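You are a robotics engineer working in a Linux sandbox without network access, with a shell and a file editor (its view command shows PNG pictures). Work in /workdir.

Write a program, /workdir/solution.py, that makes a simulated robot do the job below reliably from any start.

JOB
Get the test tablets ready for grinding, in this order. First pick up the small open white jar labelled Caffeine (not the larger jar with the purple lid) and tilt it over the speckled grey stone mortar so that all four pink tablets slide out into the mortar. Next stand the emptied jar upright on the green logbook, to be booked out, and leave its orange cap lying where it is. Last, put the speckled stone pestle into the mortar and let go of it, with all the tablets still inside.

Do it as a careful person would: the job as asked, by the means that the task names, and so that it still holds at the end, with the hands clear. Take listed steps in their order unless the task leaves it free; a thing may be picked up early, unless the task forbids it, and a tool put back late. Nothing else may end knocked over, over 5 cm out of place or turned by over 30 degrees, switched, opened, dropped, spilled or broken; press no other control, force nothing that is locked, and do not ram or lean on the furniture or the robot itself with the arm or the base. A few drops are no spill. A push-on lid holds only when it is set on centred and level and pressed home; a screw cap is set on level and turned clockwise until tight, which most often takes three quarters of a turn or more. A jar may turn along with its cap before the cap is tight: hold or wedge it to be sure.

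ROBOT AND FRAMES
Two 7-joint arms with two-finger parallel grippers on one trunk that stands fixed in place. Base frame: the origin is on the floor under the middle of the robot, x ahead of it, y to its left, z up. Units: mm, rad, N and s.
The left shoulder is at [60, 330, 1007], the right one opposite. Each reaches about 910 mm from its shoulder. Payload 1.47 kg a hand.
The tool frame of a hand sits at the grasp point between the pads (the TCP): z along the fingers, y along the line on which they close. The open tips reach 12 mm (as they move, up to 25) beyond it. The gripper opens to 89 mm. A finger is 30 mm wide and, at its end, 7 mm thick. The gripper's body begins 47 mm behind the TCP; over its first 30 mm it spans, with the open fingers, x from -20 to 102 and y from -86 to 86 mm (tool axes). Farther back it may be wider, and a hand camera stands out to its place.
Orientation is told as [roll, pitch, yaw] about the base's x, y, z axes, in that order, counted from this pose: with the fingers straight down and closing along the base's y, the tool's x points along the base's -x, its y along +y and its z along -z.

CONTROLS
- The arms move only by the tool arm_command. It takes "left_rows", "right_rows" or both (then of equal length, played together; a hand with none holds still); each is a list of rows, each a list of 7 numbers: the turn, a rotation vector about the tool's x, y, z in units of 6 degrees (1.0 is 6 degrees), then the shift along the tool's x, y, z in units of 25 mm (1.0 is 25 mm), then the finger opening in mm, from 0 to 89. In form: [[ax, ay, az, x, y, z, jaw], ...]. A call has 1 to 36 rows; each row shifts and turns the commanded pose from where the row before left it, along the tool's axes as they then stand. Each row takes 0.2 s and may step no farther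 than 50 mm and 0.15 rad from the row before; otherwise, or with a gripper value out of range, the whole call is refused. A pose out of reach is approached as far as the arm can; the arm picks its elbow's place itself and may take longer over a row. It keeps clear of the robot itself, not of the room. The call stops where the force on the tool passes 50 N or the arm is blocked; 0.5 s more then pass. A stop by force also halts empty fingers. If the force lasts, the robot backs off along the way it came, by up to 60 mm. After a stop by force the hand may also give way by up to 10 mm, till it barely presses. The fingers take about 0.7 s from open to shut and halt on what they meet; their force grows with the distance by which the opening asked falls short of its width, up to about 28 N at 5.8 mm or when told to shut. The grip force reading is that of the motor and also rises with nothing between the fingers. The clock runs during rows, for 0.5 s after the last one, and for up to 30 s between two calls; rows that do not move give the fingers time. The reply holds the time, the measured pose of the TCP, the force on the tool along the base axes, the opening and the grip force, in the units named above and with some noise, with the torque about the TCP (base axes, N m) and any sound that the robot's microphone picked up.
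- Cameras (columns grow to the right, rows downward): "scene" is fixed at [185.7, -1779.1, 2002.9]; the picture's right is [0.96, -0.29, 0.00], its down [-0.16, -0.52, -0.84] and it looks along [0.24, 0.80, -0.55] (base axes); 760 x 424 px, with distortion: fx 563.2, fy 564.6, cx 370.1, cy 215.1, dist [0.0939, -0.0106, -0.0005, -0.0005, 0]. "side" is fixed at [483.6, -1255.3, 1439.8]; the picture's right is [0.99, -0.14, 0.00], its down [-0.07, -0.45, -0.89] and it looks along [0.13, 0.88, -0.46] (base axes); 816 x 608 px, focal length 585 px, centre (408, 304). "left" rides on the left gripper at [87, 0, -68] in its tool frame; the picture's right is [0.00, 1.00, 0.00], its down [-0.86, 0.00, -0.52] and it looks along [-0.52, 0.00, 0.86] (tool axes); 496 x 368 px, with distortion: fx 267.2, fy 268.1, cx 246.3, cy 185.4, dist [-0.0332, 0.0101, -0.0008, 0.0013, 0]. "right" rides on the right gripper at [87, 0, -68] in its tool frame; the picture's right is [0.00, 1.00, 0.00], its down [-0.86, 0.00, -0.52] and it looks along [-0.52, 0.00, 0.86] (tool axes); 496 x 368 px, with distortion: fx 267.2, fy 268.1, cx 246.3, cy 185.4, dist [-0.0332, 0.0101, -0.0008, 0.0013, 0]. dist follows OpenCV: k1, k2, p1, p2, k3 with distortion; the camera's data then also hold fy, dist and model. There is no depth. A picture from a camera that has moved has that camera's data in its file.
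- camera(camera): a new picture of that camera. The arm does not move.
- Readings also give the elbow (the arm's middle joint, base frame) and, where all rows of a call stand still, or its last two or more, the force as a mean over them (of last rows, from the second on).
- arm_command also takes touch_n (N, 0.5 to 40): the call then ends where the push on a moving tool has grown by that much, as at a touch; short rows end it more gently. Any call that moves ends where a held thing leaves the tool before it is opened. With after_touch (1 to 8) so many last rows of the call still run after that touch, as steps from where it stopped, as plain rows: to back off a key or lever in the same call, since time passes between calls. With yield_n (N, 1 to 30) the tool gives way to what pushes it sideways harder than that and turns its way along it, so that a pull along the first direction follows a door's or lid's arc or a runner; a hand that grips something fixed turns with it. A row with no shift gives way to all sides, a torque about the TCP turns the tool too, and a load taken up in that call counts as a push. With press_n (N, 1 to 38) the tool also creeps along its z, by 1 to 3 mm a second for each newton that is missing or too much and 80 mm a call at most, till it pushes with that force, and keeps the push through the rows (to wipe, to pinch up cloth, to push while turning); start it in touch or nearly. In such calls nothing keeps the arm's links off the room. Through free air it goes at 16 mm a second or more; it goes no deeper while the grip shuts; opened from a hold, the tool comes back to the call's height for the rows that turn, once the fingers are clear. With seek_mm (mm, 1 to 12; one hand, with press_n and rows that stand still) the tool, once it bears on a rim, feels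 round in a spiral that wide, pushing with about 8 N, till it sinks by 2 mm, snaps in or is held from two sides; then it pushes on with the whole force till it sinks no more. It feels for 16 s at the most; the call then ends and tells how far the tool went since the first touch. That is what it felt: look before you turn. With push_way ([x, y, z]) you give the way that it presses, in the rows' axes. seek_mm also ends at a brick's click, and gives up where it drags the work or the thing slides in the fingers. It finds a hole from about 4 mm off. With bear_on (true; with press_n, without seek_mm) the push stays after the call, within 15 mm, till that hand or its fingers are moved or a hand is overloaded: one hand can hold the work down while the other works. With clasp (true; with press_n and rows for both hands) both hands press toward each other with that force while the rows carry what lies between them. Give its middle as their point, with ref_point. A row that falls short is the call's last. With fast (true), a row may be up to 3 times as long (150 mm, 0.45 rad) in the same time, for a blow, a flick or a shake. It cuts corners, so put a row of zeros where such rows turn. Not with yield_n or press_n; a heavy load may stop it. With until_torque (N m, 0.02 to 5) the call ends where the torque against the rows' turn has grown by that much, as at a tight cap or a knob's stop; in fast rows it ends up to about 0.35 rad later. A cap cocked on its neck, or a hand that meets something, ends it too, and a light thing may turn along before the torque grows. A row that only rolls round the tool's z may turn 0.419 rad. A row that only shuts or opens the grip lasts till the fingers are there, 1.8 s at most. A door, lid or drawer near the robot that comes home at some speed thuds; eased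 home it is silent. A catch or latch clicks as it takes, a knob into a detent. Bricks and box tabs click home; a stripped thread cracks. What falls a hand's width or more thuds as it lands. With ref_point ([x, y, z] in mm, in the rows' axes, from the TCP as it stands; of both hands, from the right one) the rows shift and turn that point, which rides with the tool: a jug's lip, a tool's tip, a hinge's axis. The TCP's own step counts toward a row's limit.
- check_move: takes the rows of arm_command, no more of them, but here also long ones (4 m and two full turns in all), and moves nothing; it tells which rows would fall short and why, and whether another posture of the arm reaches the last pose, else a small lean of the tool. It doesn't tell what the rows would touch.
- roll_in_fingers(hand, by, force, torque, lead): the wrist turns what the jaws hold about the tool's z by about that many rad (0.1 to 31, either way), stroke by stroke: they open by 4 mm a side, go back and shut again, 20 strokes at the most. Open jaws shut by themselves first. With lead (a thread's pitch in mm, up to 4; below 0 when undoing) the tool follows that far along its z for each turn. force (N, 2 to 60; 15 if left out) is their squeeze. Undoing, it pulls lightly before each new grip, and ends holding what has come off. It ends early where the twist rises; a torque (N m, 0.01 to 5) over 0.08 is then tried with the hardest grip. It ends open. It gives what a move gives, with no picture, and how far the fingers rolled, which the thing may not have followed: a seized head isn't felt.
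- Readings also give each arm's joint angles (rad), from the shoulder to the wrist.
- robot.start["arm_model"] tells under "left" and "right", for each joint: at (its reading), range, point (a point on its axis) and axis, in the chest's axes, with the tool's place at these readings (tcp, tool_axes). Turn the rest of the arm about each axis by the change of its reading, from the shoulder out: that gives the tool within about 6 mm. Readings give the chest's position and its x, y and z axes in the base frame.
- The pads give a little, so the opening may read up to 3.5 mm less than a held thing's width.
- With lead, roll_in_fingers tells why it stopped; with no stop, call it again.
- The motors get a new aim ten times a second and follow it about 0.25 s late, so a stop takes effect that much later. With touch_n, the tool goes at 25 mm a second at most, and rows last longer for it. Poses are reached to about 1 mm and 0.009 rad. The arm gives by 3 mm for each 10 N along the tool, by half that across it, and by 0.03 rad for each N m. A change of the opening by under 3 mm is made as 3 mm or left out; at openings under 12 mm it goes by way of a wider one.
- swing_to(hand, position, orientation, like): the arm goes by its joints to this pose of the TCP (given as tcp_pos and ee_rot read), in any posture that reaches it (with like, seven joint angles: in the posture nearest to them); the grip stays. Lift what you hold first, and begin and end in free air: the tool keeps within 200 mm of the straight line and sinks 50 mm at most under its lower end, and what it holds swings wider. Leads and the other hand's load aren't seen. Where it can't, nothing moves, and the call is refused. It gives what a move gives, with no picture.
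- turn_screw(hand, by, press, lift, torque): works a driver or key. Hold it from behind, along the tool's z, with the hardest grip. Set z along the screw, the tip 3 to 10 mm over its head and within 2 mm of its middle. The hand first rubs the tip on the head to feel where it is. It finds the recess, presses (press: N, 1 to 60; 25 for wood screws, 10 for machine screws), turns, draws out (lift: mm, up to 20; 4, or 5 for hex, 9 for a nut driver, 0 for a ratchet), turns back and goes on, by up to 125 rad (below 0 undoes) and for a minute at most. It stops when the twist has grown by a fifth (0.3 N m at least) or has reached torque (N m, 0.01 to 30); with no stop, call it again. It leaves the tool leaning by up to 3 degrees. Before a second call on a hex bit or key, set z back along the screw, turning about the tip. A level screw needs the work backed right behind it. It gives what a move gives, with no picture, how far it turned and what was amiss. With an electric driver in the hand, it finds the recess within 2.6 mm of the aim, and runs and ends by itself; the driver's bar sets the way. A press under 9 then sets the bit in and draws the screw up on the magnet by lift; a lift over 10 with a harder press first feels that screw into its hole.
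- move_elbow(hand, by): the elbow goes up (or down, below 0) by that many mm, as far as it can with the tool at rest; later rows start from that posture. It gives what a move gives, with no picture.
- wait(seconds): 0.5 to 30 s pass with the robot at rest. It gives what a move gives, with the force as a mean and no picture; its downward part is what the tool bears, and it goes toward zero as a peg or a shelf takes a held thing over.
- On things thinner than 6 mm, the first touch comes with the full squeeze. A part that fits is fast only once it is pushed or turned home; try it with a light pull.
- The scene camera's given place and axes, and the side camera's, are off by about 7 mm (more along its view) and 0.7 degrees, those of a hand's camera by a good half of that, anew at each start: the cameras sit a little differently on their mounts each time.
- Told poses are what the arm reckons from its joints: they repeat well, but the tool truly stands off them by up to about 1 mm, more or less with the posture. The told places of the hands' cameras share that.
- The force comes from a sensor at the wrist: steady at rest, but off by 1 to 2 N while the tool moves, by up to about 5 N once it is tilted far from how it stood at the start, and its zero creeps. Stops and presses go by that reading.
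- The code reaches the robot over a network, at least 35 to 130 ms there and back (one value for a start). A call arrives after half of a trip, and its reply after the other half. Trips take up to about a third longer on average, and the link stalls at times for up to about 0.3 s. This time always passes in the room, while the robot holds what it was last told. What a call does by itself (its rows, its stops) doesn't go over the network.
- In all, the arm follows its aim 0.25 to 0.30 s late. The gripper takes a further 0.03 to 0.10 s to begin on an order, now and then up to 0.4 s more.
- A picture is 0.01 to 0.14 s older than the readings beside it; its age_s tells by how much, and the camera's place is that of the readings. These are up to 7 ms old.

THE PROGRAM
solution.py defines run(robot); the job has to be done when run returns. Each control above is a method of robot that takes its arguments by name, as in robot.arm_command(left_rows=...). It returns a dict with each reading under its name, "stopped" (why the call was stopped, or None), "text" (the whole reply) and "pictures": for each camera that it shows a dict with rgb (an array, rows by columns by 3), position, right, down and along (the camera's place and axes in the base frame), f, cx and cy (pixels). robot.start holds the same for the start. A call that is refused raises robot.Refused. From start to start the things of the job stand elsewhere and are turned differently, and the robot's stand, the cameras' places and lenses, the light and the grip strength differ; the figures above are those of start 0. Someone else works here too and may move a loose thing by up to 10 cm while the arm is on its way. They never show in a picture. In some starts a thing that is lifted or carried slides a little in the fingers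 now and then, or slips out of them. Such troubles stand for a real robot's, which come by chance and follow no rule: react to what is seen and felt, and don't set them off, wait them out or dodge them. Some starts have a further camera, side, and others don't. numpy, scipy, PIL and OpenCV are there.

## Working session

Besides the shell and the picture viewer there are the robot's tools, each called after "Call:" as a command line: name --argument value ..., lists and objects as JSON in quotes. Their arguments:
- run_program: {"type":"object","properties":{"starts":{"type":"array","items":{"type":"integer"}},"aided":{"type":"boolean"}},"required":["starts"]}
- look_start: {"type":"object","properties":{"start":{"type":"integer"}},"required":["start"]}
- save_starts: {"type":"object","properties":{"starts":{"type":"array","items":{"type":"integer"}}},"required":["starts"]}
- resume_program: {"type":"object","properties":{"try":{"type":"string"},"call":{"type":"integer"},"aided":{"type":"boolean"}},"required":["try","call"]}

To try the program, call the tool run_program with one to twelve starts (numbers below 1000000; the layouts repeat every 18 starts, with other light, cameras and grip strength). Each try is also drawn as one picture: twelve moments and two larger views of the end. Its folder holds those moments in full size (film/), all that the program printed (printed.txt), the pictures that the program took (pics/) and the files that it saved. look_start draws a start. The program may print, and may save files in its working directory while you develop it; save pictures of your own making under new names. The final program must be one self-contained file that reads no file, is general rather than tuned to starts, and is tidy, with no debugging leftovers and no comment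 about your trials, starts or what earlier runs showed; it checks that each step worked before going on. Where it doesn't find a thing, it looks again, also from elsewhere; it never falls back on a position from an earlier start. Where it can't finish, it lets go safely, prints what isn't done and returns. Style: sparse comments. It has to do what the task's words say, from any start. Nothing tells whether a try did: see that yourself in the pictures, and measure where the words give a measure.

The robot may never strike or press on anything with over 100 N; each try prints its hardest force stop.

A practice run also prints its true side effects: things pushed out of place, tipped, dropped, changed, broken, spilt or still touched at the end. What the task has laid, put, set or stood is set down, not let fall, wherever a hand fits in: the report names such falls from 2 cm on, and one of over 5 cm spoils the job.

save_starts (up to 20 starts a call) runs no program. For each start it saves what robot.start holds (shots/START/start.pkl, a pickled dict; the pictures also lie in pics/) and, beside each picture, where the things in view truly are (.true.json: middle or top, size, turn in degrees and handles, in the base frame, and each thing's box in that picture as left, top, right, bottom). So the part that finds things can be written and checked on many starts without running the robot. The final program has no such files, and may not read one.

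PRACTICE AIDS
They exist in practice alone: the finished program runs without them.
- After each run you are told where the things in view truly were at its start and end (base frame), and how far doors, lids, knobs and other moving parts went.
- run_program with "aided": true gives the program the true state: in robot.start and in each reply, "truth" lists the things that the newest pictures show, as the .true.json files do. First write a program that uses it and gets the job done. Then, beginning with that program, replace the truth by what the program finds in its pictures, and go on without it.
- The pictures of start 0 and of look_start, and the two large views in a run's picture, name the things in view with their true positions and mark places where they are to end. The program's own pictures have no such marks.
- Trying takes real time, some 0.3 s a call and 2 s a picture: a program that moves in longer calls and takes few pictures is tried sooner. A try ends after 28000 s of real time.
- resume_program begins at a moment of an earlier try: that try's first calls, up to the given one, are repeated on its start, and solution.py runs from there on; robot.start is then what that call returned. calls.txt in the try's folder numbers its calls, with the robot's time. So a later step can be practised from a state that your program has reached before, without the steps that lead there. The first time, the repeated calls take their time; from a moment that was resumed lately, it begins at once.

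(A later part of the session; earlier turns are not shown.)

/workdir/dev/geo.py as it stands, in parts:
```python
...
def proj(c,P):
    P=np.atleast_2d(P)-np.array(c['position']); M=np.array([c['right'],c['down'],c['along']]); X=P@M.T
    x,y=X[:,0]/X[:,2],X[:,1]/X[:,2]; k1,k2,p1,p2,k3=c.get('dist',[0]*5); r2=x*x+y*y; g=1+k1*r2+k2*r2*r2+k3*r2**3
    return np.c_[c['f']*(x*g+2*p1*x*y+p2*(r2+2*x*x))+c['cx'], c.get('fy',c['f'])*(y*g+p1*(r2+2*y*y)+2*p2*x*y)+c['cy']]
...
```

```bash
cd /workdir; cat src/c_arm.py; cat dev/job_aided.py
```

```text
class Arm:
    def __init__(self, robot, hand):
        self.robot, self.hand = robot, hand
        model = robot.start["arm_model"][hand]
        chest = pose(robot.start["chest position"], np.array(robot.start["chest axes"]).T)
        self.zero = np.array(model["at"])
        self.low, self.high = np.array(model["range"]).T
        self.points = placed(chest, np.array(model["point"]))
        self.axes = unit(np.array(model["axis"]) @ chest[:3, :3].T)
        self.tool = chest @ pose(model["tcp"], turn(rotvec(np.array(model["tool_axes"]).T)))
        self.read(robot.start)
        self.jaw = 89.0
        self.load = None
        self.load_gap = 0.0

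    def read(self, reply):
        axes = Rotation.from_euler("xyz", reply[f"{self.hand}_ee_rot"]).as_matrix() @ FINGERS_DOWN
        self.pose = pose(reply[f"{self.hand}_tcp_pos"], axes)
        self.joints = np.array(reply[f"{self.hand}_joint angles"])
        self.gap = reply[f"{self.hand}_finger_gap"]
        return reply["stopped"]

    @property
    def position(self):
        return self.pose[:3, 3]

    def bearing(self, point):
        return np.arctan2(*(point - self.points[0])[1::-1])

    def forward(self, joints):
        """Tool poses, joint points and joint axes for a batch of postures."""
        frame = np.tile(np.eye(4), (len(joints), 1, 1))
        points, axes = [], []
        for point, axis, angle in zip(self.points, self.axes, (joints - self.zero).T):
            points.append(frame[:, :3, :3] @ point + frame[:, :3, 3])
            axes.append(frame[:, :3, :3] @ axis)
            link = np.tile(np.eye(4), (len(joints), 1, 1))
            link[:, :3, :3] = turn(np.outer(angle, axis))
            link[:, :3, 3] = point - link[:, :3, :3] @ point
            frame = frame @ link
        return frame @ self.tool, np.stack(points, 1), np.stack(axes, 1)

    def solve(self, goals, joints, rounds):
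        for _ in range(rounds):
            tool, points, axes = self.forward(joints)
            miss = np.hstack([(goals - tool)[:, :3, 3] / 300, rotvec(goals[:, :3, :3] @ tool[:, :3, :3].swapaxes(1, 2))])
            effect = np.concatenate([np.cross(axes, tool[:, None, :3, 3] - points) / 300, axes], 2)
            step = (effect @ np.linalg.solve(effect.swapaxes(1, 2) @ effect + 3e-4 * np.eye(6), miss[..., None]))[..., 0]
            step /= np.maximum(1, np.abs(step).max(1, keepdims=True) / 0.3)
            joints = np.clip(joints + step, self.low, self.high)
        return joints, np.linalg.norm(miss, axis=1)

    def rate(self, paths, joints, posts, body):
        """Cost of following each path from its posture: joint travel, joint limits and lack of room."""
        travel, miss, slack, room = np.zeros(len(paths)), np.zeros(len(paths)), np.inf, np.inf
        for goals in paths.swapaxes(0, 1):
            before = joints
            joints, error = self.solve(goals, joints, 5)
            travel += np.abs(joints - before).max(1)
            miss = np.maximum(miss, error)
            margin = np.minimum(joints - self.low, self.high - joints)
            slack = np.minimum(slack, np.minimum(margin.min(1), joints[:, 3] - 0.45))
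            _, points, axes = self.forward(joints)
            wrist, forearm = points[:, 4], unit(points[:, 4] - points[:, 3])
            links = np.stack([points[:, 3], wrist, wrist - 150 * forearm, wrist + 65 * axes[:, 5], wrist - 65 * axes[:, 5],
                              goals[:, :3, 3] - 190 * goals[:, :3, 2], goals[:, :3, 3] - 260 * goals[:, :3, 2]], 1)
            hand = placed(goals, body)
            room = np.minimum.reduce([np.broadcast_to(room, len(paths)), clearance(hand, posts).min(1),
                                      clearance(links, posts).min(1) - 48, links[..., 2].min(1) - 48 - BENCH,
                                      3 * (hand[..., 2].min(1) - BENCH)])
        cost = travel + 20 * np.maximum(0.2 - slack, 0) + 0.03 * np.maximum(22 - room, 0) ** 2
        self.debug = (travel, slack, room, miss)
        return np.where((miss < 0.01) & (room > 2), cost, np.inf)

    def rows(self, path, stride, swivel):
        rows, now = [], self.pose
        for goal in path:
            step = np.linalg.inv(now) @ goal
            count = max(np.linalg.norm(step[:3, 3]) / stride, np.linalg.norm(rotvec(step[:3, :3])) / swivel, 1)
            for stop in between(now, goal, int(np.ceil(count))):
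                step, now = np.linalg.inv(now) @ stop, stop
                rows.append([*(rotvec(step[:3, :3]) / rad(6)).tolist(), *(step[:3, 3] / 25).tolist(), self.jaw])
        return rows

    def reaches(self, path):
        sparse = list(path[::-1][::len(path) // 37 + 1][::-1])
        try:
            return "fall short" not in self.robot.check_move(**{f"{self.hand}_rows": self.rows(sparse, 4000, 4)})["text"]
        except self.robot.Refused:
            return False

    def follow(self, path, stride=35.0, swivel=0.13, **feel):
        """Moves along the poses; tells whether a touch, if asked to feel for one, ended the move."""
        rows = self.rows(path, stride, swivel)
        for first in range(0, len(rows), 36):
            reply = self.robot.arm_command(**{f"{self.hand}_rows": rows[first:first + 36]}, **feel)
            stopped = self.read(reply)
            log(self.hand, 't', reply['time'], 'rows', len(rows), 'p', self.position.round(1), 'q', self.joints.round(2), 'gap', self.gap, 'F', reply[self.hand + '_contact_force'], reply[self.hand + '_ft_torque'], reply[self.hand + '_grip_force'], stopped and stopped[:90], [l for l in reply['text'].split('\n') if not l.startswith(('left_', 'right_', 'chest', 'time', 'stopped')) and 'joints allow' not in l])
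            if self.load and self.gap < self.load_gap - 12:
                self.load = None
                raise Setback("the load slipped out of the fingers")
            if stopped and feel and "as much as was asked" in stopped:
                return True
            if stopped:
                raise Setback(f"the {self.hand} arm was stopped: {stopped}")
        if np.linalg.norm(self.position - path[-1][:3, 3]) > 8:
            raise Setback(f"the {self.hand} arm fell short")
        return False

    def postures(self, goals, swivel=0.0):
        """An elbow-up posture for each goal, with the elbow leaning to one side by swivel."""
        seeds = np.tile([0, 0.4, 0, 1.7, 0, 0.6, 0.0], (len(goals), 1))
        seeds[:, 0] = [self.bearing(goal[:3, 3] - 200 * goal[:3, 2]) for goal in goals]
        seeds[:, 0] = seeds[:, 0] * np.sign(self.axes[0, 2]) + swivel
        seeds[:, 2] = -swivel
        for _ in range(2):
            twist = rotvec(self.forward(seeds)[0][:, :3, :3].swapaxes(1, 2) @ goals[:, :3, :3])[:, 2]
            seeds[:, 6] += twist * np.sign(self.axes[6] @ self.tool[:3, 2])
        seeds[:, 6] = np.clip(seeds[:, 6], -2.9, 2.9)
        return self.solve(goals, seeds, 30)[0]

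    def swing(self, goal, like=None):
        like = self.postures(goal[None])[0] if like is None else like
        angles = Rotation.from_matrix(goal[:3, :3] @ FINGERS_DOWN).as_euler("xyz")
        try:
            reply = self.robot.swing_to(hand=self.hand, position=goal[:3, 3].tolist(), orientation=angles.tolist(), like=like.tolist())
        except self.robot.Refused as e:
            log('swing refused', e)
            return False
        log(self.hand, 'swing t', reply['time'], goal[:3, 3].round(), like.round(2), reply[self.hand + '_joint angles'], reply['stopped'])
        return not self.read(reply)

    def set_jaw(self, opening):
        self.jaw = float(opening)
        if opening:
            self.load = None
        self.read(self.robot.arm_command(**{f"{self.hand}_rows": [[0, 0, 0, 0, 0, 0, self.jaw]]}))
        log(self.hand, 'jaw', opening, self.gap)

    def take(self, solid, width):
        self.set_jaw(0)
        if abs(self.gap + 1.5 - width) > 6:
            raise Setback(f"the fingers closed to {self.gap} mm instead of {width} mm")
        self.load, self.load_gap = solid.moved(np.linalg.inv(self.pose)), self.gap


import pickle
PICS=[]
np.set_printoptions(precision=2,suppress=True,linewidth=250)
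LOG=open('log.txt','w')
def log(*a): print(*a,file=LOG,flush=True)

def lip(jar):
    down = -UP + jar.axis[2] * jar.axis
    return jar.at(JAR_HEIGHT) + JAR_BORE * down / max(np.linalg.norm(down), 1.0 if jar.axis[2] > 0 else 0.1)

class Job:
    def __init__(self, robot):
        self.robot=robot; self.left,self.right=Arm(robot,'left'),Arm(robot,'right'); self.T={}
    def look(self, arm, tag=''):
        r=self.robot.camera(camera=arm.hand); tabs=[]; PICS.append((tag,arm.hand,arm.pose.copy(),arm.gap,r['pictures'][arm.hand],r['truth'])); pickle.dump(PICS,open('pics.pkl','wb'))
        for t in r['truth']:
            if t['name']=='test sieve': continue
            if t['name']=='tablet': tabs.append(t['centre']); continue
            old=self.T.get(t['name'])
            if old and 'centre' in t and np.linalg.norm(np.subtract(old['centre'],t['centre']))>3 and tag not in('stood','released','done') and not (arm.load and t['name'] in('tablet jar','pestle')): log('MOVED',tag,t['name'],old['centre'],t['centre'],old.get('yaw'),t.get('yaw')); print('MOVED',tag,t['name'],old['centre'],t['centre'])
            self.T[t['name']]=t
            if arm.load and t['name']==('tablet jar' if arm is self.right else 'pestle'):
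                h=arm.load.moved(arm.pose); c=np.array(t['centre']); ex=np.degrees(np.arccos(h.axis[2]))
                if arm is self.left: ex=abs(90-ex)
                dv=arm.pose[:3,:3].T@(c-h.at(36 if arm is self.right else 56))
                log('HELD',tag,dv,'tilt',t['tilt'],'expected',round(ex,1))
                if np.linalg.norm(dv)>4 or abs(t['tilt']-ex)>5: print('SLID',t['name'],tag,dv,t['tilt'],round(ex))
                if arm is self.left:
                    ax=unit(np.array(t['handles'][0])-c); ax=heading(np.arctan2(ax[1],ax[0]),rad(t['tilt']-2)) if t['tilt']>6 else h.axis
                    arm.load=Solid(PESTLE,c-56*ax,ax).moved(np.linalg.inv(arm.pose))
                elif np.linalg.norm(dv)>4: arm.load.origin+=dv
        log('look',tag,tabs)
        return r
    def solid(self,n):
        t=self.T[n]; c=np.array(t['centre'])
        if n=='tablet jar':
            if t['tilt']>10: print('JAR TIPPED',t); raise RuntimeError
            return Solid(JAR,c-36*UP)
        if n=='mortar': return Solid(MORTAR,c-45*UP)
        ax=unit(np.array(t['handles'][0])-c); ax=heading(np.arctan2(ax[1],ax[0]),rad(-2.5)); return Solid(PESTLE,[*(c-56*ax)[:2],BENCH+19.5],ax)
    def posts(self,*skip):
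        P=[]
        for n,t in self.T.items():
            if n in skip: continue
            if n in('mortar','pestle'): P+=list(self.solid(n).posts())
            elif n in('tablet jar','granulate jar','tablet jar cap','beaker','rubber stamp'): P.append([*t['centre'][:2],t['size'][0]/2,t['foot_top_z'][1]+2])
        return np.array(P)
    def view(self,x,y):
        R=tool_axes(0,rad(47)); return pose(np.array([x,y,1290])-R@LENS,R)
    def pick(self,arm,name,grasps,extra,back,jaw,width,lift):
        arm.set_jaw(jaw)
        def paths(g): return np.array([[shifted(x,back(x)[0])]+between(shifted(x,back(x)[0]),shifted(x,back(x)[1]),3)+between(shifted(x,back(x)[1]),x,5)+between(x,shifted(x,lift*UP),3) for x in g])
        for attempt in range(4):
            s=self.solid(name); P=paths(grasps(s)); sw=np.repeat([0,-0.9,0.9],len(P)); P=np.tile(P,(3,1,1,1)); q=arm.postures(P[:,0],sw)
            cost=arm.rate(P,q,self.posts(name),hand_points(jaw))+np.tile(extra,3)+abs(sw)
            for k in np.argsort(cost)[:6]:
                log('pick',name,k,cost[k],[d[k].round(3) for d in arm.debug])
                if np.isfinite(cost[k]) and arm.swing(P[k,0],q[k]) and arm.reaches(P[k]): break
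            else: raise Setback('no grasp')
            ok=True
            for seg,feel in ((None,{}),(P[k,1:4],{}),(P[k,4:9],dict(touch_n=6))):
                if seg is not None and arm.follow(seg[-1:],**feel): print('BUMP')
                self.look(arm,'approach')
                if np.linalg.norm(self.solid(name).origin-s.origin)>4: ok=False; break
            if ok: break
            arm.follow([shifted(arm.pose,UP*(P[k,0,2,3]-arm.position[2]))])
        arm.take(s,width); self.look(arm,'taken')
        arm.follow(P[k,-1:],stride=20); self.look(arm,'lifted')
    def choose(self,arm,P,extra,posts,body,tag):
        P=np.array(P); cost=arm.rate(P,np.tile(arm.joints,(len(P),1)),posts,body)+extra
        for k in np.argsort(cost)[:8]:
            log(tag,k,cost[k],[d[k].round(3) for d in arm.debug],'finite',np.isfinite(cost).sum())
            if np.isfinite(cost[k]) and arm.reaches(P[k]): return k
        raise Setback('no way to '+tag)
    def pick_jar(self):
        A=self.right; opts=list(product(np.arange(-60,61,10),(26,31)))
        self.pick(A,'tablet jar',lambda s:[pose(s.at(36),tool_axes(A.bearing(s.origin)+rad(o),rad(a))) for o,a in opts],
            np.array([abs(o)/40+(a-26)/5 for o,a in opts]),lambda g:(-70*heading(np.arctan2(g[1,2],g[0,2]))+150*UP,-50*heading(np.arctan2(g[1,2],g[0,2]))+45*UP),76,54,125)
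    def pour(self):
        A=self.right; M=self.solid('mortar'); pitch0=-np.arcsin(A.pose[2,2])
        az=A.bearing(M.origin); A.follow([pose(M.at(185)-90*heading(az),tool_axes(az,pitch0))]); self.look(A,'mortar')
        M=self.solid('mortar'); body=np.vstack([hand_points(54),A.load.surface()]); P=[];E=[];O=[]
        for o,roll,mid in product((-30,-15,0,15,30,45),(-170,-150,150,170),(60,45,30)):
            ax=lambda p,r:tool_axes(az+rad(o),p,r)
            ps=rad(np.arange(mid,-20,-1.)); tilt=np.array([(ax(p,rad(roll))@A.load.axis)[2] for p in ps]); end=ps[np.argmin(abs(tilt+np.sin(rad(57))))]
            Rs=[ax(pitch0+(rad(mid)-pitch0)*t,rad(roll)*t) for t in np.linspace(0,1,19)]+[ax(p,rad(roll)) for p in np.linspace(rad(mid),end,11)[1:]]
            T=np.array([pose(M.at(90)-4*heading(az+rad(o))-lip(A.load.moved(pose([0,0,0],R))),R) for R in Rs])
            pts=placed(T,body); side=np.linalg.norm(pts[...,:2]-M.origin[:2],axis=-1)-65
            need=(RIM+11-8*np.maximum(side-9,0)-pts[...,2]).max(1); need=np.maximum(ndimage.uniform_filter1d(ndimage.maximum_filter1d(need,3),3),10)
            T[:,2,3]+=need; fall=need[(T[:,2,:3]@A.load.axis)<-0.15]
            P.append(between(A.pose,T[0],5)+list(T)); E.append(fall.mean()/4); O.append((o,roll,mid,need.round()))
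        k=self.choose(A,P,np.array(E),self.posts('tablet jar'),body,'pour'); log(O[k]); P=P[k]
        A.follow(P[5:6]); self.look(A,'over')
        A.follow(P[6:24],swivel=0.149); self.look(A,'rolled')
        A.follow(P[24:],swivel=0.05); self.robot.wait(seconds=0.7); r=self.look(A,'poured')
        A.follow(P[23:-1][::-1]); self.look(A,'back')
        A.follow(P[5:23][::-1],swivel=0.149); self.look(A,'upright')
        self.pitch0=pitch0
    def stand(self):
        A=self.right; A.follow([shifted(A.pose,UP*(1030-A.position[2]))])
        for i in range(2):
            B=np.array([*self.T['sample logbook']['centre'][:2],BOOK_TOP]); az=A.bearing(B); R=tool_axes(az,self.pitch0)
            if i==0: A.follow([pose(B+170*UP-90*heading(az),R)]); self.look(A,'book')
        g=pose(B-R@A.load.origin,R); A.follow([shifted(g,100*UP),shifted(g,15*UP)]); self.look(A,'above book')
        log('touch',A.follow([shifted(g,-15*UP)],stride=3,touch_n=3), A.position-g[:3,3])
        A.set_jaw(76); A.follow([shifted(A.pose,-50*heading(az)+45*UP),shifted(A.pose,-70*heading(az)+150*UP)]); self.look(A,'stood')
        A.swing(self.view(450,-450))
    def pestle(self):
        A=self.left; opts=list(product((-30,-20,-10,0,10,20,30),(-16,-8,0,8,16)))
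        def grasps(s):
            az=np.arctan2(s.axis[1],s.axis[0]); G=[]
            for lean,cant in opts:
                R=turn(heading(az)*rad(cant))@tool_axes(az,rad(90-lean)); g=pose(s.at(66),R)
                low=min(placed(g,hand_points(j))[:,2].min() for j in (27,52)); G.append(shifted(g,-R[:,2]*(BENCH+3-low)/-R[2,2]))
            return G
        self.pick(A,'pestle',grasps,np.array([abs(l)/10+abs(c)/4 for l,c in opts]),lambda g:(160*UP-30*g[:3,2],-60*g[:3,2]),52,27,130)
        M=self.solid('mortar'); held=A.load.moved(A.pose); az0=np.arctan2(held.axis[1],held.axis[0]); side=np.cross(heading(az0),UP); rise0=np.arcsin(held.axis[2])
        P=[];O=[]
        for yaw,pull in product(np.arange(-270,271,15),(0,1)):
            ax=lambda t,u:turn(UP*rad(yaw)*t)@turn(side*u*(rad(56)-rise0))@A.pose[:3,:3]
            R=ax(1,1); seat=pose(M.at(41)-7*heading(az0+rad(yaw))-R@A.load.origin,R); top=shifted(seat,90*UP)
            via=A.position.copy(); via[2]=top[2,3]
            if pull: via[:2]=(A.points[0]+520*heading(A.bearing((A.position+M.origin)/2)))[:2]
            p=[pose(A.position+t*(via-A.position),ax(t,t*t)) for t in np.linspace(0,1,17)[1:]]
            p+=between(p[-1],top,4)+between(top,seat,4); P.append(p); O.append((yaw,pull))
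        k=self.choose(A,P,0,self.posts('pestle','mortar'),hand_points(27),'pestle'); log('yaw',O[k]); P=P[k]
        A.follow(P[:20],stride=25,swivel=0.149); self.look(A,'over mortar')
        R=A.pose[:3,:3]; M=self.solid('mortar'); h=A.load.moved(A.pose); seat=pose(M.at(41)-7*unit(h.axis*[1,1,0])-R@A.load.origin,R)
        A.follow([shifted(seat,90*UP)])
        log('touch',A.follow([shifted(seat,-15*UP)],stride=4,touch_n=3),A.load.moved(A.pose).origin-M.origin)
        self.look(A,'seated'); A.set_jaw(42); self.look(A,'released')
        a=shifted(A.pose,-60*A.pose[:3,2]); A.follow([a,shifted(a,100*UP)]); self.look(A,'done')
        R=tool_axes(A.bearing(M.origin),rad(59)); A.swing(pose(M.at(330)-R@LENS,R)); r=self.look(A,'final')
        print('pestle',np.array(self.T['pestle']['centre'])-M.origin,self.T['pestle']['tilt'],'tablets',[np.round(t['centre']-M.origin).tolist() for t in r['truth'] if t['name']=='tablet'])
def run(robot):
    J=Job(robot); L,R=J.left,J.right
    L.swing(J.view(580,400)); R.swing(J.view(580,-300)); J.look(L); J.look(R)
    L.follow([J.view(580,170)],48); J.look(L); L.follow([J.view(450,450)],48)
    R.follow([J.view(580,-560)],48); J.look(R); R.follow([J.view(580,-40)],48); J.look(R)
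    try:
        J.pick_jar(); J.pour(); J.stand(); J.pestle()
    except Setback as e:
        print('SETBACK',e); 
        for A in (L,R):
            robot.wait(seconds=1); J.look(A,'setback')
        robot.camera(camera='scene')
```

```bash
cd /workdir; cat runs/008_start12/log.txt | cut -c1-330; ls runs/008_start12 runs/008_start12/film
```

```text
left swing t 3.3 [ 563.  400. 1181.] [-0.22 -0.4   0.04  2.15  0.22  0.66 -0.3 ] [-0.194, -0.4, 0.017, 2.15, 0.208, 0.66, -0.29] None
right swing t 7.0 [ 563. -300. 1181.] [ 0.09 -0.42 -0.02  2.17 -0.1   0.64  0.13] [0.056, -0.415, 0.014, 2.169, -0.068, 0.642, 0.113] None
look  []
look  []
left t 8.8 rows 5 p [ 562.2  170.  1180.6] q [-0.25 -0.37  0.54  2.07 -0.06  0.68  0.36] gap 88.8 F [0.1, 0.2, 0.3] [-0.02, 0.04, -0.01] 0.1 None []
look  []
left t 10.9 rows 7 p [ 433.8  450.5 1180.9] q [-0.14 -0.81 -0.21  2.4   0.12  0.81 -0.4 ] gap 88.8 F [0.3, -0.6, 0.4] [0.05, 0.07, 0.06] 0.1 None []
right t 12.7 rows 6 p [ 563.8 -559.1 1181.6] q [ 0.17 -0.25 -0.62  1.95  0.27  0.74 -0.63] gap 88.8 F [1.1, 0.2, -1.6] [-0.01, -0.05, -0.02] 0.1 None []
look  []
right t 15.6 rows 11 p [ 564.1  -40.6 1180.5] q [ 0.05 -0.1   0.57  1.81 -0.51  0.85  0.88] gap 88.8 F [0.9, -0.2, -1.2] [0.03, -0.02, 0.0] 0.1 None []
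look  []
right jaw 76 76.0
pick tablet jar 18 2.1896192692046013 [np.float64(0.818), np.float64(0.761), np.float64(17.449), np.float64(0.0)]
right swing t 20.6 [ 802. -162. 1036.] [-0.41  0.66  0.75  1.52  0.9   0.33 -1.52] [-0.424, 0.668, 0.778, 1.517, 0.867, 0.326, -1.506] None
look approach [[863.0, -116.0, 857.0], [855.0, -100.0, 857.0]]
right t 22.5 rows 4 p [ 816.6 -148.6  930.1] q [-0.41  0.93  0.87  1.47  0.9   0.16 -1.74] gap 76.0 F [1.6, -1.4, -2.3] [0.29, -0.12, 0.26] 0.1 None []
look approach [[863.0, -116.0, 857.0], [855.0, -100.0, 857.0]]
right t 25.9 rows 2 p [ 850.9 -111.5  886.2] q [-0.22  1.11  0.78  1.22  0.82  0.17 -1.68] gap 76.0 F [2.2, -1.5, -2.5] [0.33, -0.1, 0.3] 0.1 None []
look approach [[847.0, -124.0, 857.0], [863.0, -116.0, 857.0], [855.0, -100.0, 857.0], [839.0, -109.0, 857.0]]
right jaw 0 51.6
HELD taken [ 0.   -1.41  0.01] tilt 0 expected 0.0
look taken [[847.0, -124.0, 857.0], [863.0, -115.0, 857.0], [854.0, -100.0, 857.0], [839.0, -108.0, 857.0]]
right t 29.8 rows 7 p [ 851.4 -111.9 1011.2] q [-0.14  0.86  0.57  1.21  0.8   0.34 -1.4 ] gap 51.1 F [1.6, -0.7, -2.7] [0.26, -0.13, 0.19] 19.4 None []
HELD lifted [-2.96  0.26 -3.12] tilt 1 expected 0.0
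look lifted [[846.0, -129.0, 981.0], [862.0, -120.0, 981.0], [852.0, -105.0, 981.0], [837.0, -114.0, 981.0]]
right t 32.6 rows 10 p [ 560.2   52.6 1035.1] q [-0.39  0.77  1.55  2.09  1.   -0.82 -1.46] gap 50.9 F [1.5, -0.8, -2.8] [0.24, -0.15, 0.19] 19.0 None []
HELD mortar [-2.2  -1.26 -2.39] tilt 2 expected 0.4
look mortar [[548.0, 35.0, 1004.0], [565.0, 42.0, 1005.0], [558.0, 58.0, 1005.0], [542.0, 51.0, 1004.0]]
pour 35 12.427494667810235 [np.float64(3.067), np.float64(0.263), np.float64(11.0), np.float64(0.0)] finite 22
(0, 170, 30, array([85., 85., 85., 84., 82., 77., 71., 65., 59., 53., 48., 42., 38., 33., 29., 25., 21., 17., 14., 13., 13., 13., 13., 13., 13., 19., 32., 46., 53.]))
right t 36.0 rows 3 p [631.8 108.3 990.1] q [-0.06  0.92  1.25  1.73  0.93 -0.74 -1.54] gap 50.9 F [1.7, -0.9, -2.6] [0.24, -0.14, 0.21] 19.2 None []
HELD over [-1.97 -1.27 -1.95] tilt 2 expected 0.3
look over [[620.0, 91.0, 959.0], [636.0, 98.0, 960.0], [629.0, 114.0, 960.0], [613.0, 107.0, 959.0]]
right t 44.0 rows 36 p [644.5 118.6 986.7] q [ 0.08  1.58  2.    1.38  0.76 -1.2   0.59] gap 51.1 F [1.9, -0.5, -2.4] [0.21, -0.07, 0.19] 18.7 None ['heard: thud']
HELD rolled [ 1.7  -0.87 -4.71] tilt 115 expected 123.3
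look rolled [[622.0, 114.0, 974.0], [637.0, 116.0, 971.0]]
right t 46.7 rows 10 p [ 633.9  107.2 1030. ] q [-0.11  1.76  1.92  1.83  0.22 -1.11  0.91] gap 51.1 F [2.5, -1.5, -3.3] [0.28, -0.32, 0.37] 19.1 None []
HELD poured [-0.92  0.11  0.03] tilt 138 expected 146.9
look poured []
right t 50.7 rows 10 p [644.2 119.5 985.9] q [ 0.06  1.51  1.9   1.38  0.83 -1.16  0.66] gap 51.1 F [1.9, -0.6, -2.4] [0.21, -0.08, 0.18] 18.9 None []
HELD back [-0.75 -0.28 -0.16] tilt 114 expected 122.9
look back []
right t 58.7 rows 36 p [632.1 108.3 991.2] q [-0.04  0.87  1.19  1.75  0.92 -0.7  -1.47] gap 51.1 F [1.5, -0.7, -2.6] [0.23, -0.14, 0.18] 19.3 None []
HELD upright [-0.86 -0.41 -0.43] tilt 8 expected 0.2
look upright []
right t 59.8 rows 2 p [ 631.4  109.  1029.7] q [-0.02  0.78  1.19  1.68  1.1  -0.64 -1.58] gap 51.1 F [1.7, -0.6, -3.0] [0.26, -0.19, 0.17] 19.2 None []
right t 62.3 rows 14 p [ 639.5 -220.5 1032.9] q [-0.99  0.64  1.61  2.28  0.95 -0.81 -1.26] gap 0.0 F [1.8, -0.3, -2.2] [0.06, -0.17, 0.07] 10.5 stopped in row 10 (right hand): the held thing left the tool; the commanded pose is now th ['heard: thud']
MOVED setback tablet jar [625.0, 103.0, 993.0] [189.0, 42.0, 72.0] -106.0 -140.0
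look setback [[648.0, 84.0, 877.0], [635.0, 101.0, 877.0]]
look setback [[648.0, 84.0, 877.0], [635.0, 101.0, 877.0]]
runs/008_start12:
calls.txt
film
film.png
log.txt
pics
pics.pkl
printed.txt
solution.py

runs/008_start12/film:
00_0s.png
01_7s.png
02_13s.png
03_21s.png
04_26s.png
05_33s.png
06_44s.png
07_51s.png
08_59s.png
09_64s.png
10_66s.png
11_66s.png
```

```bash
cd /workdir; cat runs/008_start16/log.txt | cut -c1-300; echo; cat runs/008_start17/log.txt | tail -32 | cut -c1-300; cat dev/geo.py dev/mont.py
```

```text
left swing t 3.2 [ 563.  400. 1181.] [-0.22 -0.4   0.04  2.15  0.22  0.66 -0.3 ] [-0.195, -0.398, 0.019, 2.149, 0.204, 0.66, -0.29] None
right swing t 6.9 [ 563. -300. 1181.] [ 0.09 -0.42 -0.02  2.17 -0.1   0.64  0.13] [0.094, -0.417, -0.017, 2.171, -0.096, 0.644, 0.127] None
look  [[817.0, -104.0, 857.0]]
look  [[817.0, -104.0, 857.0]]
left t 8.6 rows 5 p [ 562.1  169.3 1180.5] q [-0.24 -0.38  0.53  2.07 -0.05  0.67  0.36] gap 88.8 F [0.7, 0.9, -0.3] [-0.13, 0.04, -0.1] 0.1 None []
look  [[817.0, -104.0, 857.0]]
left t 10.7 rows 7 p [ 433.6  451.  1182.2] q [-0.14 -0.8  -0.21  2.39  0.12  0.82 -0.39] gap 88.8 F [0.6, 0.5, -0.3] [-0.09, 0.03, -0.06] 0.1 None []
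right t 13.3 rows 6 p [ 562.1 -558.9 1180.4] q [ 0.18 -0.26 -0.62  1.96  0.26  0.73 -0.62] gap 88.8 F [0.2, -0.7, -0.8] [0.09, -0.05, 0.08] 0.0 None []
look  [[817.0, -104.0, 857.0]]
right t 17.0 rows 11 p [ 562.6  -41.4 1180.7] q [ 0.05 -0.1   0.56  1.81 -0.49  0.84  0.85] gap 88.8 F [0.0, -0.8, -0.6] [0.1, -0.05, 0.09] 0.1 None []
look  [[817.0, -104.0, 857.0]]
right jaw 76 76.0
pick tablet jar 0 inf [np.float64(0.63), np.float64(-0.001), np.float64(-35.765), np.float64(0.01)]
pick tablet jar 1 inf [np.float64(0.928), np.float64(-0.319), np.float64(-28.095), np.float64(0.028)]
pick tablet jar 2 inf [np.float64(0.573), np.float64(0.532), np.float64(-34.21), np.float64(0.0)]
pick tablet jar 3 inf [np.float64(0.558), np.float64(0.467), np.float64(-26.02), np.float64(0.0)]
pick tablet jar 4 inf [np.float64(0.679), np.float64(0.752), np.float64(-34.21), np.float64(0.0)]
pick tablet jar 5 inf [np.float64(0.646), np.float64(0.705), np.float64(-24.53), np.float64(0.0)]
look setback [[817.0, -104.0, 857.0]]
look setback [[817.0, -104.0, 857.0]]

left swing t 85.6 [ 614.  264. 1073.] [-0.64  0.52  0.91  1.26 -0.08  1.59 -2.71] [-0.634, 0.515, 0.906, 1.26, -0.072, 1.587, -2.717] None
MOVED approach pestle [619.0, 251.0, 866.0] [620.0, 245.0, 866.0] 8.0 7.0
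look approach [[570.0, 162.0, 877.0], [571.0, 119.0, 882.0], [551.0, 156.0, 877.0], [586.0, 145.0, 877.0]]
left t 86.7 rows 1 p [ 614.5  263.1 1071.7] q [-0.63  0.52  0.9   1.26 -0.07  1.58 -2.72] gap 51.9 F [-0.1, -0.7, 0.6] [0.12, -0.03, -0.01] 0.0 None []
pick pestle 64 13.818315476704562 [np.float64(1.002), np.float64(0.304), np.float64(7.957), np.float64(0.0)]
left swing t 88.5 [ 624.  260. 1073.] [-0.38  0.79  0.84  0.78 -0.15  1.93 -2.67] [-0.387, 0.785, 0.836, 0.792, -0.152, 1.925, -2.674] None
look approach [[570.0, 162.0, 877.0], [571.0, 119.0, 882.0], [551.0, 156.0, 877.0], [586.0, 145.0, 877.0]]
left t 90.1 rows 4 p [631.3 269.8 940.7] q [-0.54  0.78  0.82  1.24 -0.15  1.55 -2.76] gap 51.9 F [-0.1, -0.4, 0.7] [0.08, -0.06, 0.01] 0.0 None []
look approach [[570.0, 162.0, 877.0], [571.0, 119.0, 882.0]]
left t 93.4 rows 2 p [615.7 249.8 885.4] q [-0.57  0.77  0.82  1.44 -0.16  1.37 -2.75] gap 51.9 F [-0.2, -0.2, 0.3] [0.04, -0.04, 0.01] 0.1 None []
look approach [[570.0, 162.0, 877.0]]
left jaw 0 27.5
HELD taken [-0.61  2.16  0.29] tilt 108 expected 2.5
look taken [[570.0, 162.0, 877.0]]
left t 97.0 rows 7 p [ 615.9  250.2 1014.7] q [-0.52  0.7   0.86  1.15 -0.11  1.69 -2.7 ] gap 27.5 F [-0.2, -0.1, -2.9] [0.05, -0.02, 0.01] 28.2 None []
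HELD lifted [ 0.52 -0.03 -0.92] tilt 108 expected 73.8
look lifted [[570.0, 162.0, 877.0], [571.0, 119.0, 882.0], [551.0, 156.0, 877.0], [586.0, 145.0, 877.0]]
pestle 39 0.7713489773771304 [np.float64(0.771), np.float64(0.375), np.float64(180.199), np.float64(0.0)] finite 32
yaw (np.int64(15), 1)
left t 102.2 rows 20 p [ 593.   162.6 1046.2] q [-0.44  0.76  0.87  1.08  0.14  1.76 -2.3 ] gap 27.5 F [-0.4, -0.5, -2.4] [0.12, -0.07, 0.01] 28.0 None []
HELD over mortar [-0.7  -0.13  0.43] tilt 110 expected 56.0
look over mortar [[570.0, 162.0, 877.0], [551.0, 156.0, 877.0]]
left t 103.3 rows 1 p [ 580.8  155.9 1053.7] q [-0.47  0.7   0.88  1.16  0.17  1.73 -2.3 ] gap 27.5 F [-0.4, -0.1, -2.1] [0.1, -0.09, 0.03] 27.8 None []
left t 107.5 rows 27 p [580.8 156.2 991.3] q [-0.5   0.71  0.87  1.32  0.15  1.58 -2.37] gap 27.5 F [-0.6, -0.3, -2.1] [0.1, -0.09, 0.03] 27.7 stopped in row 18 (left hand): the force on the tool changed by as much as was asked; the  []
touch True [-5.84 -3.22 68.78]
HELD seated [-0.27  0.25 -0.19] tilt 109 expected 72.2
look seated [[570.0, 162.0, 877.0], [551.0, 156.0, 877.0]]
left jaw 42 42.0
look released [[570.0, 162.0, 877.0], [551.0, 156.0, 877.0], [586.0, 145.0, 877.0]]
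left t 110.5 rows 5 p [ 604.5  187.8 1109.4] q [-0.18  0.98  0.82  0.37  0.07  2.16 -2.2 ] gap 42.0 F [-0.5, -0.1, 0.6] [0.06, -0.1, 0.03] 0.1 None ['left hand out of reach, approached as far as the arm can: row 5 (row 5: the arm is stretched; short by 27.0 mm and 0.0 rad)']
look setback [[570.0, 162.0, 877.0], [551.0, 156.0, 877.0], [586.0, 145.0, 877.0]]
look setback [[570.0, 162.0, 877.0], [551.0, 156.0, 877.0], [586.0, 145.0, 877.0]]
import numpy as np, cv2, json, pickle
def loadpic(f):
    d=json.load(open(f[:-4]+'.json')); d['rgb']=cv2.imread(f)[:,:,::-1].copy(); return d
def proj(c,P):
    P=np.atleast_2d(P)-np.array(c['position']); M=np.array([c['right'],c['down'],c['along']]); X=P@M.T
    x,y=X[:,0]/X[:,2],X[:,1]/X[:,2]; k1,k2,p1,p2,k3=c.get('dist',[0]*5); r2=x*x+y*y; g=1+k1*r2+k2*r2*r2+k3*r2**3
    return np.c_[c['f']*(x*g+2*p1*x*y+p2*(r2+2*x*x))+c['cx'], c.get('fy',c['f'])*(y*g+p1*(r2+2*y*y)+2*p2*x*y)+c['cy']]
def rays(c,uv):
    K=np.array([[c['f'],0,c['cx']],[0,c.get('fy',c['f']),c['cy']],[0,0,1]])
    xy=cv2.undistortPoints(np.asarray(uv,float).reshape(-1,1,2),K,np.array(c.get('dist',[0]*5),float)).reshape(-1,2)
    return np.c_[xy,np.ones(len(xy))]@np.array([c['right'],c['down'],c['along']])
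def onz(c,uv,z):
    r=rays(c,uv); p=np.array(c['position']); return p+r*((z-p[2])/r[:,2])[:,None]
def planeview(c,o,ex,ey,w,h,s):
    u,v=np.meshgrid(np.arange(-w/2,w/2,1/s),np.arange(h/2,-h/2,-1/s))
    P=np.array(o)+u.reshape(-1,1)*np.array(ex)+v.reshape(-1,1)*np.array(ey)
    m=proj(c,P).reshape(*u.shape,2).astype(np.float32)
    im=cv2.remap(c['rgb'],m[...,0],m[...,1],cv2.INTER_CUBIC)[:,:,::-1].copy()
    im=(255*(im/255.)**0.7).astype(np.uint8)
    for k in range(-int(w/2)//10*10,int(w/2)+1,10):
        for j in range(-int(h/2)//10*10,int(h/2)+1,10):
            cv2.circle(im,(int((k+w/2)*s),int((h/2-j)*s)),2 if (k==0 or j==0) else 1,(0,0,255) if (k==0 or j==0) else (0,255,0),-1)
    return im
import sys,cv2,numpy as np,os
# usage: mont.py out cols scale files...
out,cols,sc=sys.argv[1],int(sys.argv[2]),float(sys.argv[3]); ims=[]
for f in sys.argv[4:]:
    im=cv2.imread(f); im=cv2.resize(im,None,fx=sc,fy=sc,interpolation=cv2.INTER_AREA if sc<1 else cv2.INTER_CUBIC)
    p=f.split('/'); cv2.putText(im,(p[1].split('_')[-1]+' ' if len(p)>2 else '')+os.path.basename(f)[:-4],(4,14),0,0.45,(0,255,255),1); ims.append(im)
h=max(i.shape[0] for i in ims); w=max(i.shape[1] for i in ims)
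ims=[cv2.copyMakeBorder(i,0,h-i.shape[0],0,w-i.shape[1],0) for i in ims]
while len(ims)%cols: ims.append(np.zeros_like(ims[0]))
cv2.imwrite(out,np.vstack([np.hstack(ims[r:r+cols]) for r in range(0,len(ims),cols)]))
```

```bash
cd /workdir; cat > dev/data.py <<'EOF'
import pickle, glob, numpy as np, cv2
def runs(pattern='runs/00[78]_start*/pics.pkl'):
    out={}
    for f in sorted(glob.glob(pattern)):
        out[int(f.split('start')[1].split('/')[0])]=pickle.load(open(f,'rb'))
    return dict(sorted(out.items()))
def mont(ims,cols,out,sc=1):
    ims=[cv2.resize(i,None,fx=sc,fy=sc,interpolation=cv2.INTER_AREA if sc<1 else cv2.INTER_CUBIC) if sc!=1 else i for i in ims]
    h=max(i.shape[0] for i in ims); w=max(i.shape[1] for i in ims)
    ims=[cv2.copyMakeBorder(i,0,h-i.shape[0],0,w-i.shape[1],0) for i in ims]
    while len(ims)%cols: ims.append(np.zeros_like(ims[0]))
    cv2.imwrite(out,np.vstack([np.hstack(ims[r:r+cols]) for r in range(0,len(ims),cols)])[:,:,::-1])
def label(im,t):
    im=np.ascontiguousarray(im).copy(); cv2.putText(im,str(t),(4,14),0,0.45,(255,255,0),1); return im
EOF
cat > /tmp/a.py <<'EOF'
import sys; sys.path.insert(0,'dev')
from data import *; from geo import *
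D=runs()
ims=[]
for s,P in D.items():
    X,Y=np.meshgrid(np.arange(1250,400,-2.5),np.arange(750,-850,-2.5),indexing='ij')
    pts=np.c_[X.ravel(),Y.ravel(),np.full(X.size,860)]
    best=np.full(X.shape,1e9); out=np.zeros((*X.shape,3),np.uint8)
    for tag,hand,T,gap,c,tr in P[:5]:
        uv=proj(c,pts).reshape(*X.shape,2).astype(np.float32)
        im=cv2.remap(c['rgb'],uv[...,0],uv[...,1],cv2.INTER_LINEAR)
        d=np.abs(Y-c['position'][1])+1e4*((uv[...,0]<0)|(uv[...,0]>495)|(uv[...,1]<0)|(uv[...,1]>367))
        m=(d<best)&(d<1e4); out[m]=im[m]; best[m]=d[m]
    ims.append(label(out,s))
mont(ims[:9],3,'v/top_a.png'); mont(ims[9:],3,'v/top_b.png')
EOF
python3 /tmp/a.py
```

```text
(no output)
```

View /workdir/v/top_a.png

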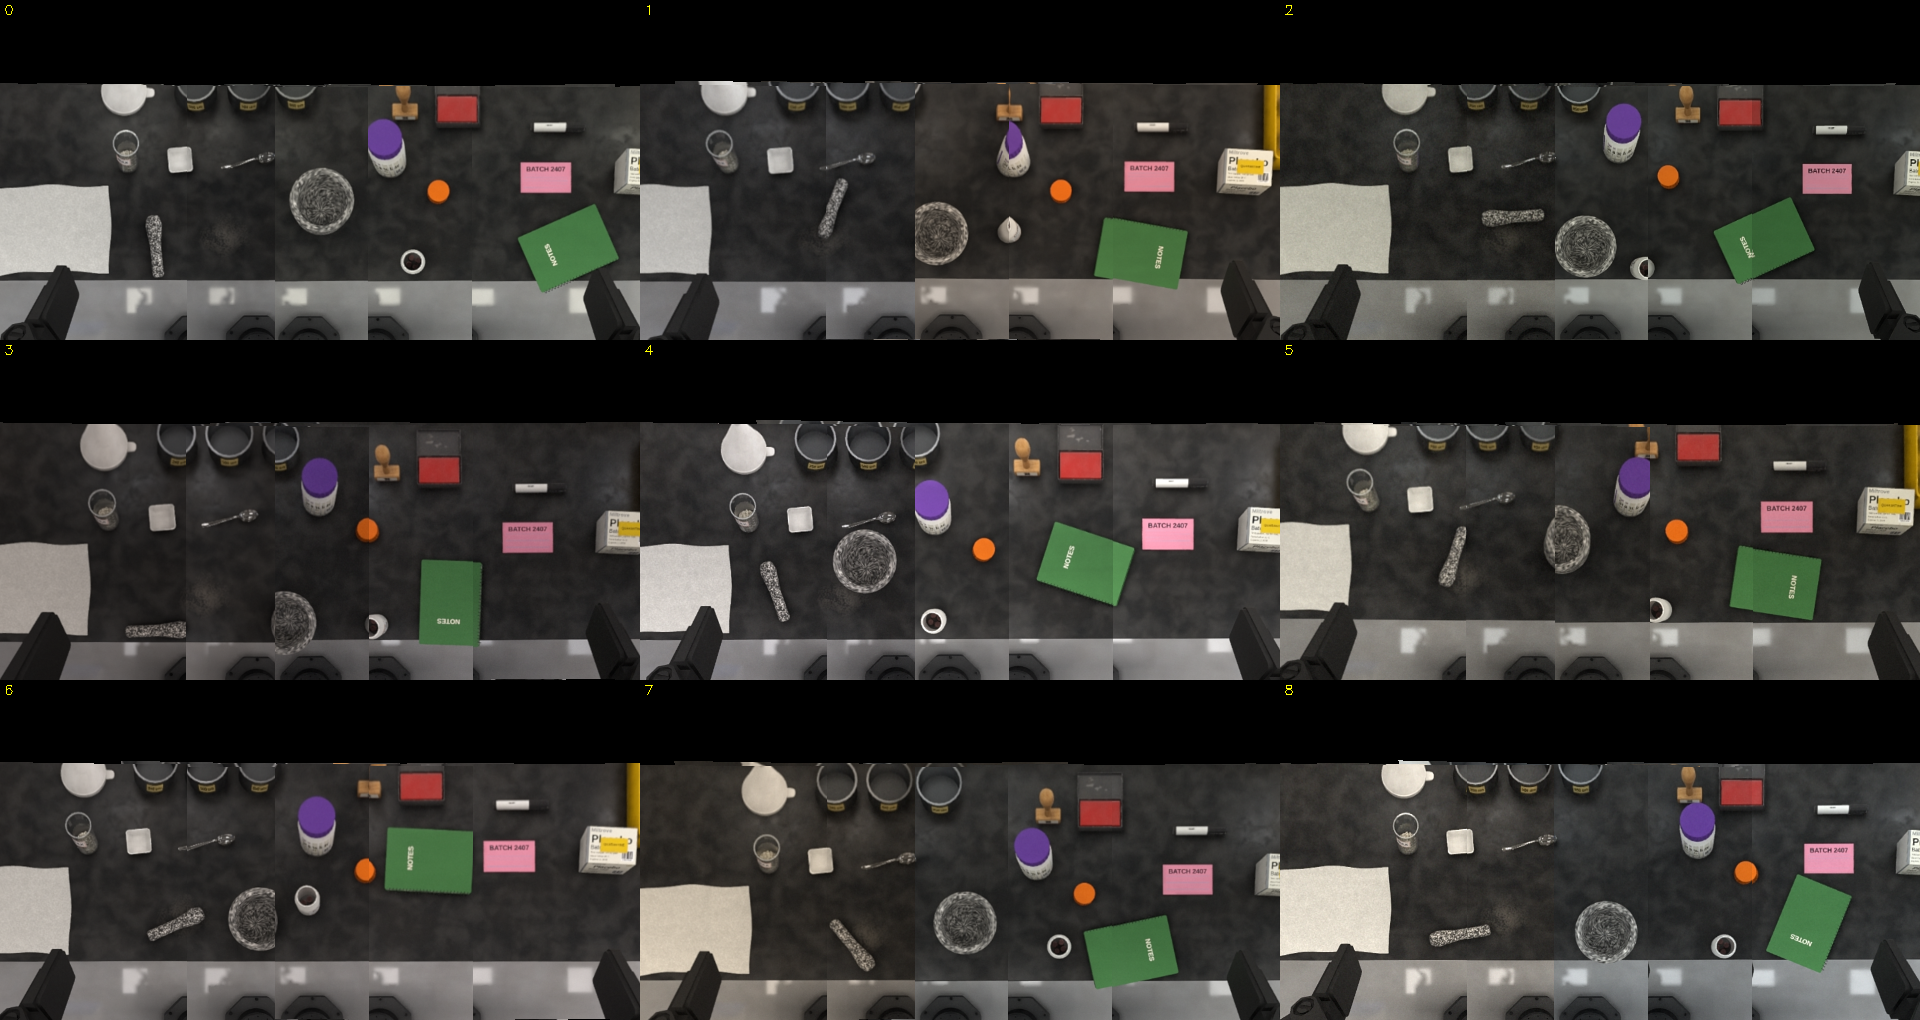

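View /workdir/v/top_b.png

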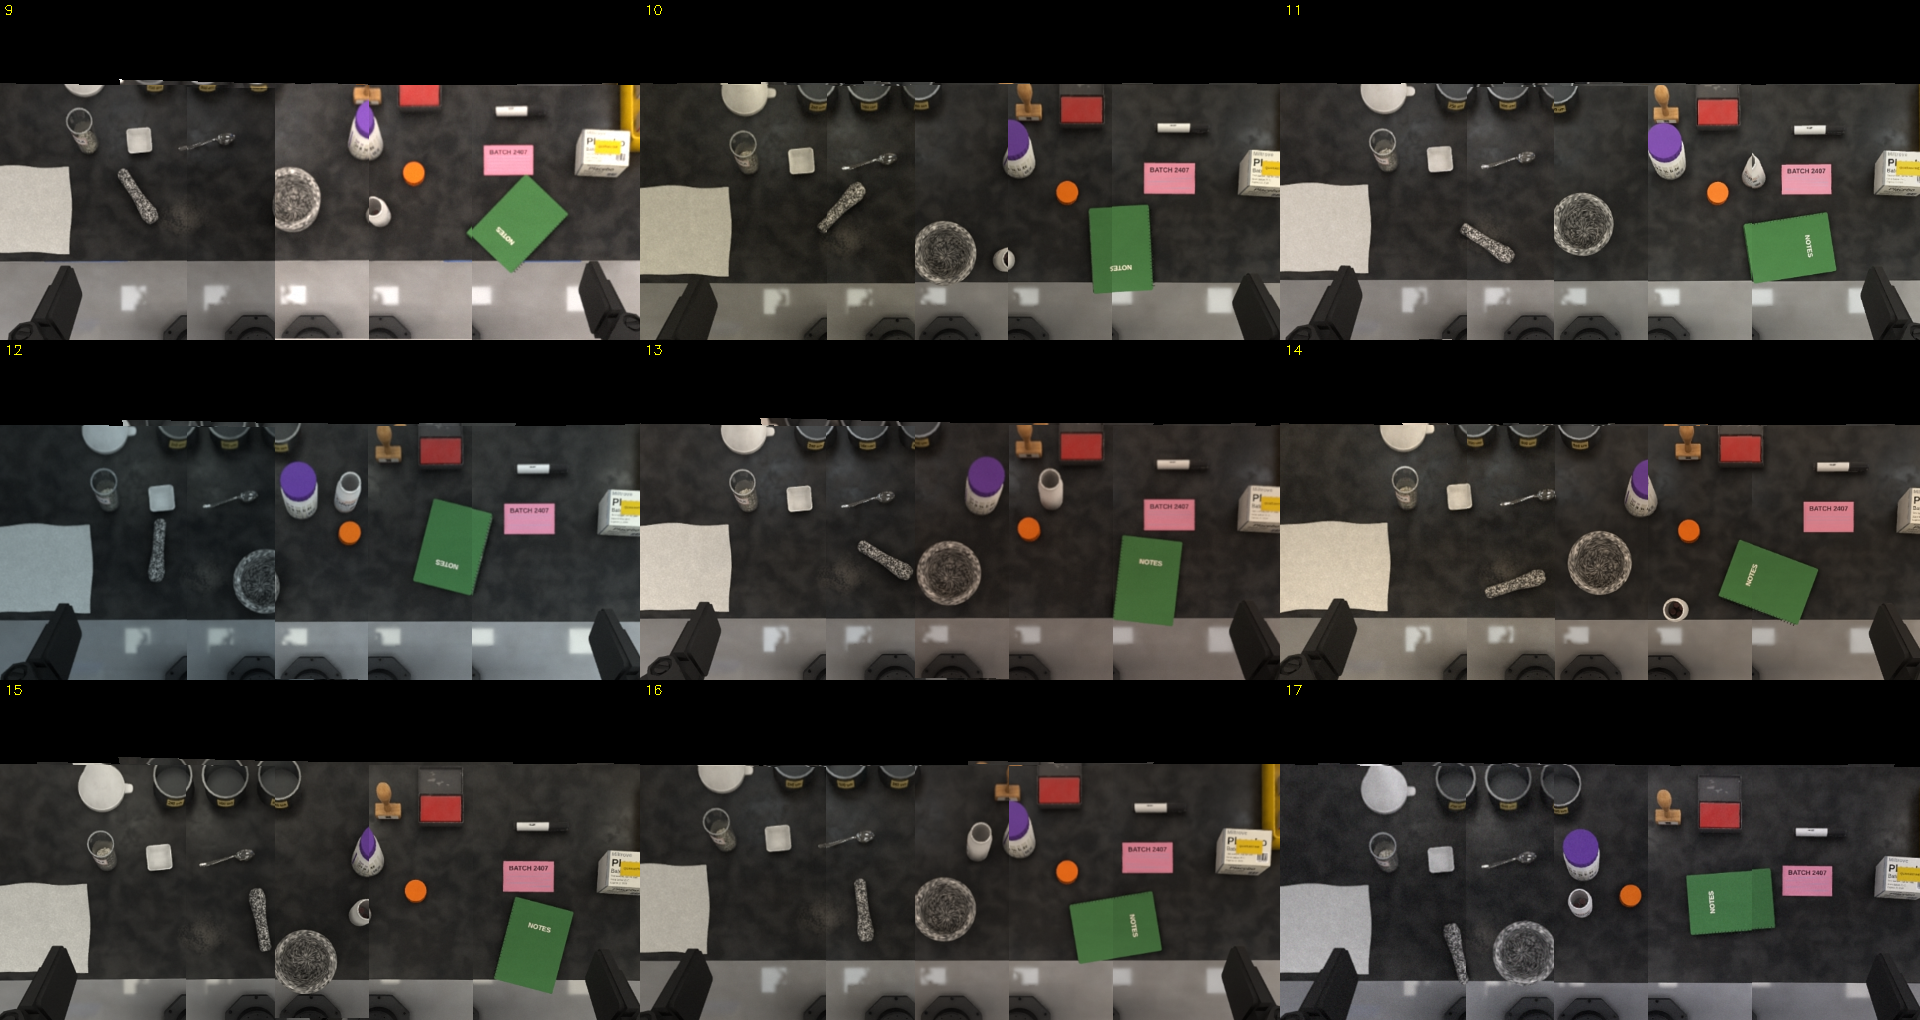

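```bash
cd /workdir; cat > /tmp/a.py <<'EOF'
import sys; sys.path.insert(0,'dev')
from data import *; from geo import *
D=runs()
P=D[4]
mont([label(p[4]['rgb'],p[0]) for p in P[5:25]],5,'v/seq4.png',0.78)
print([p[0] for p in P])
EOF
python3 /tmp/a.py
```

```text
['', '', '', '', '', 'approach', 'approach', 'approach', 'taken', 'lifted', 'mortar', 'over', 'rolled', 'poured', 'back', 'upright', 'book', 'above book', 'stood', 'approach', 'approach', 'approach', 'taken', 'lifted', 'over mortar', 'seated', 'released', 'done', 'final']
```

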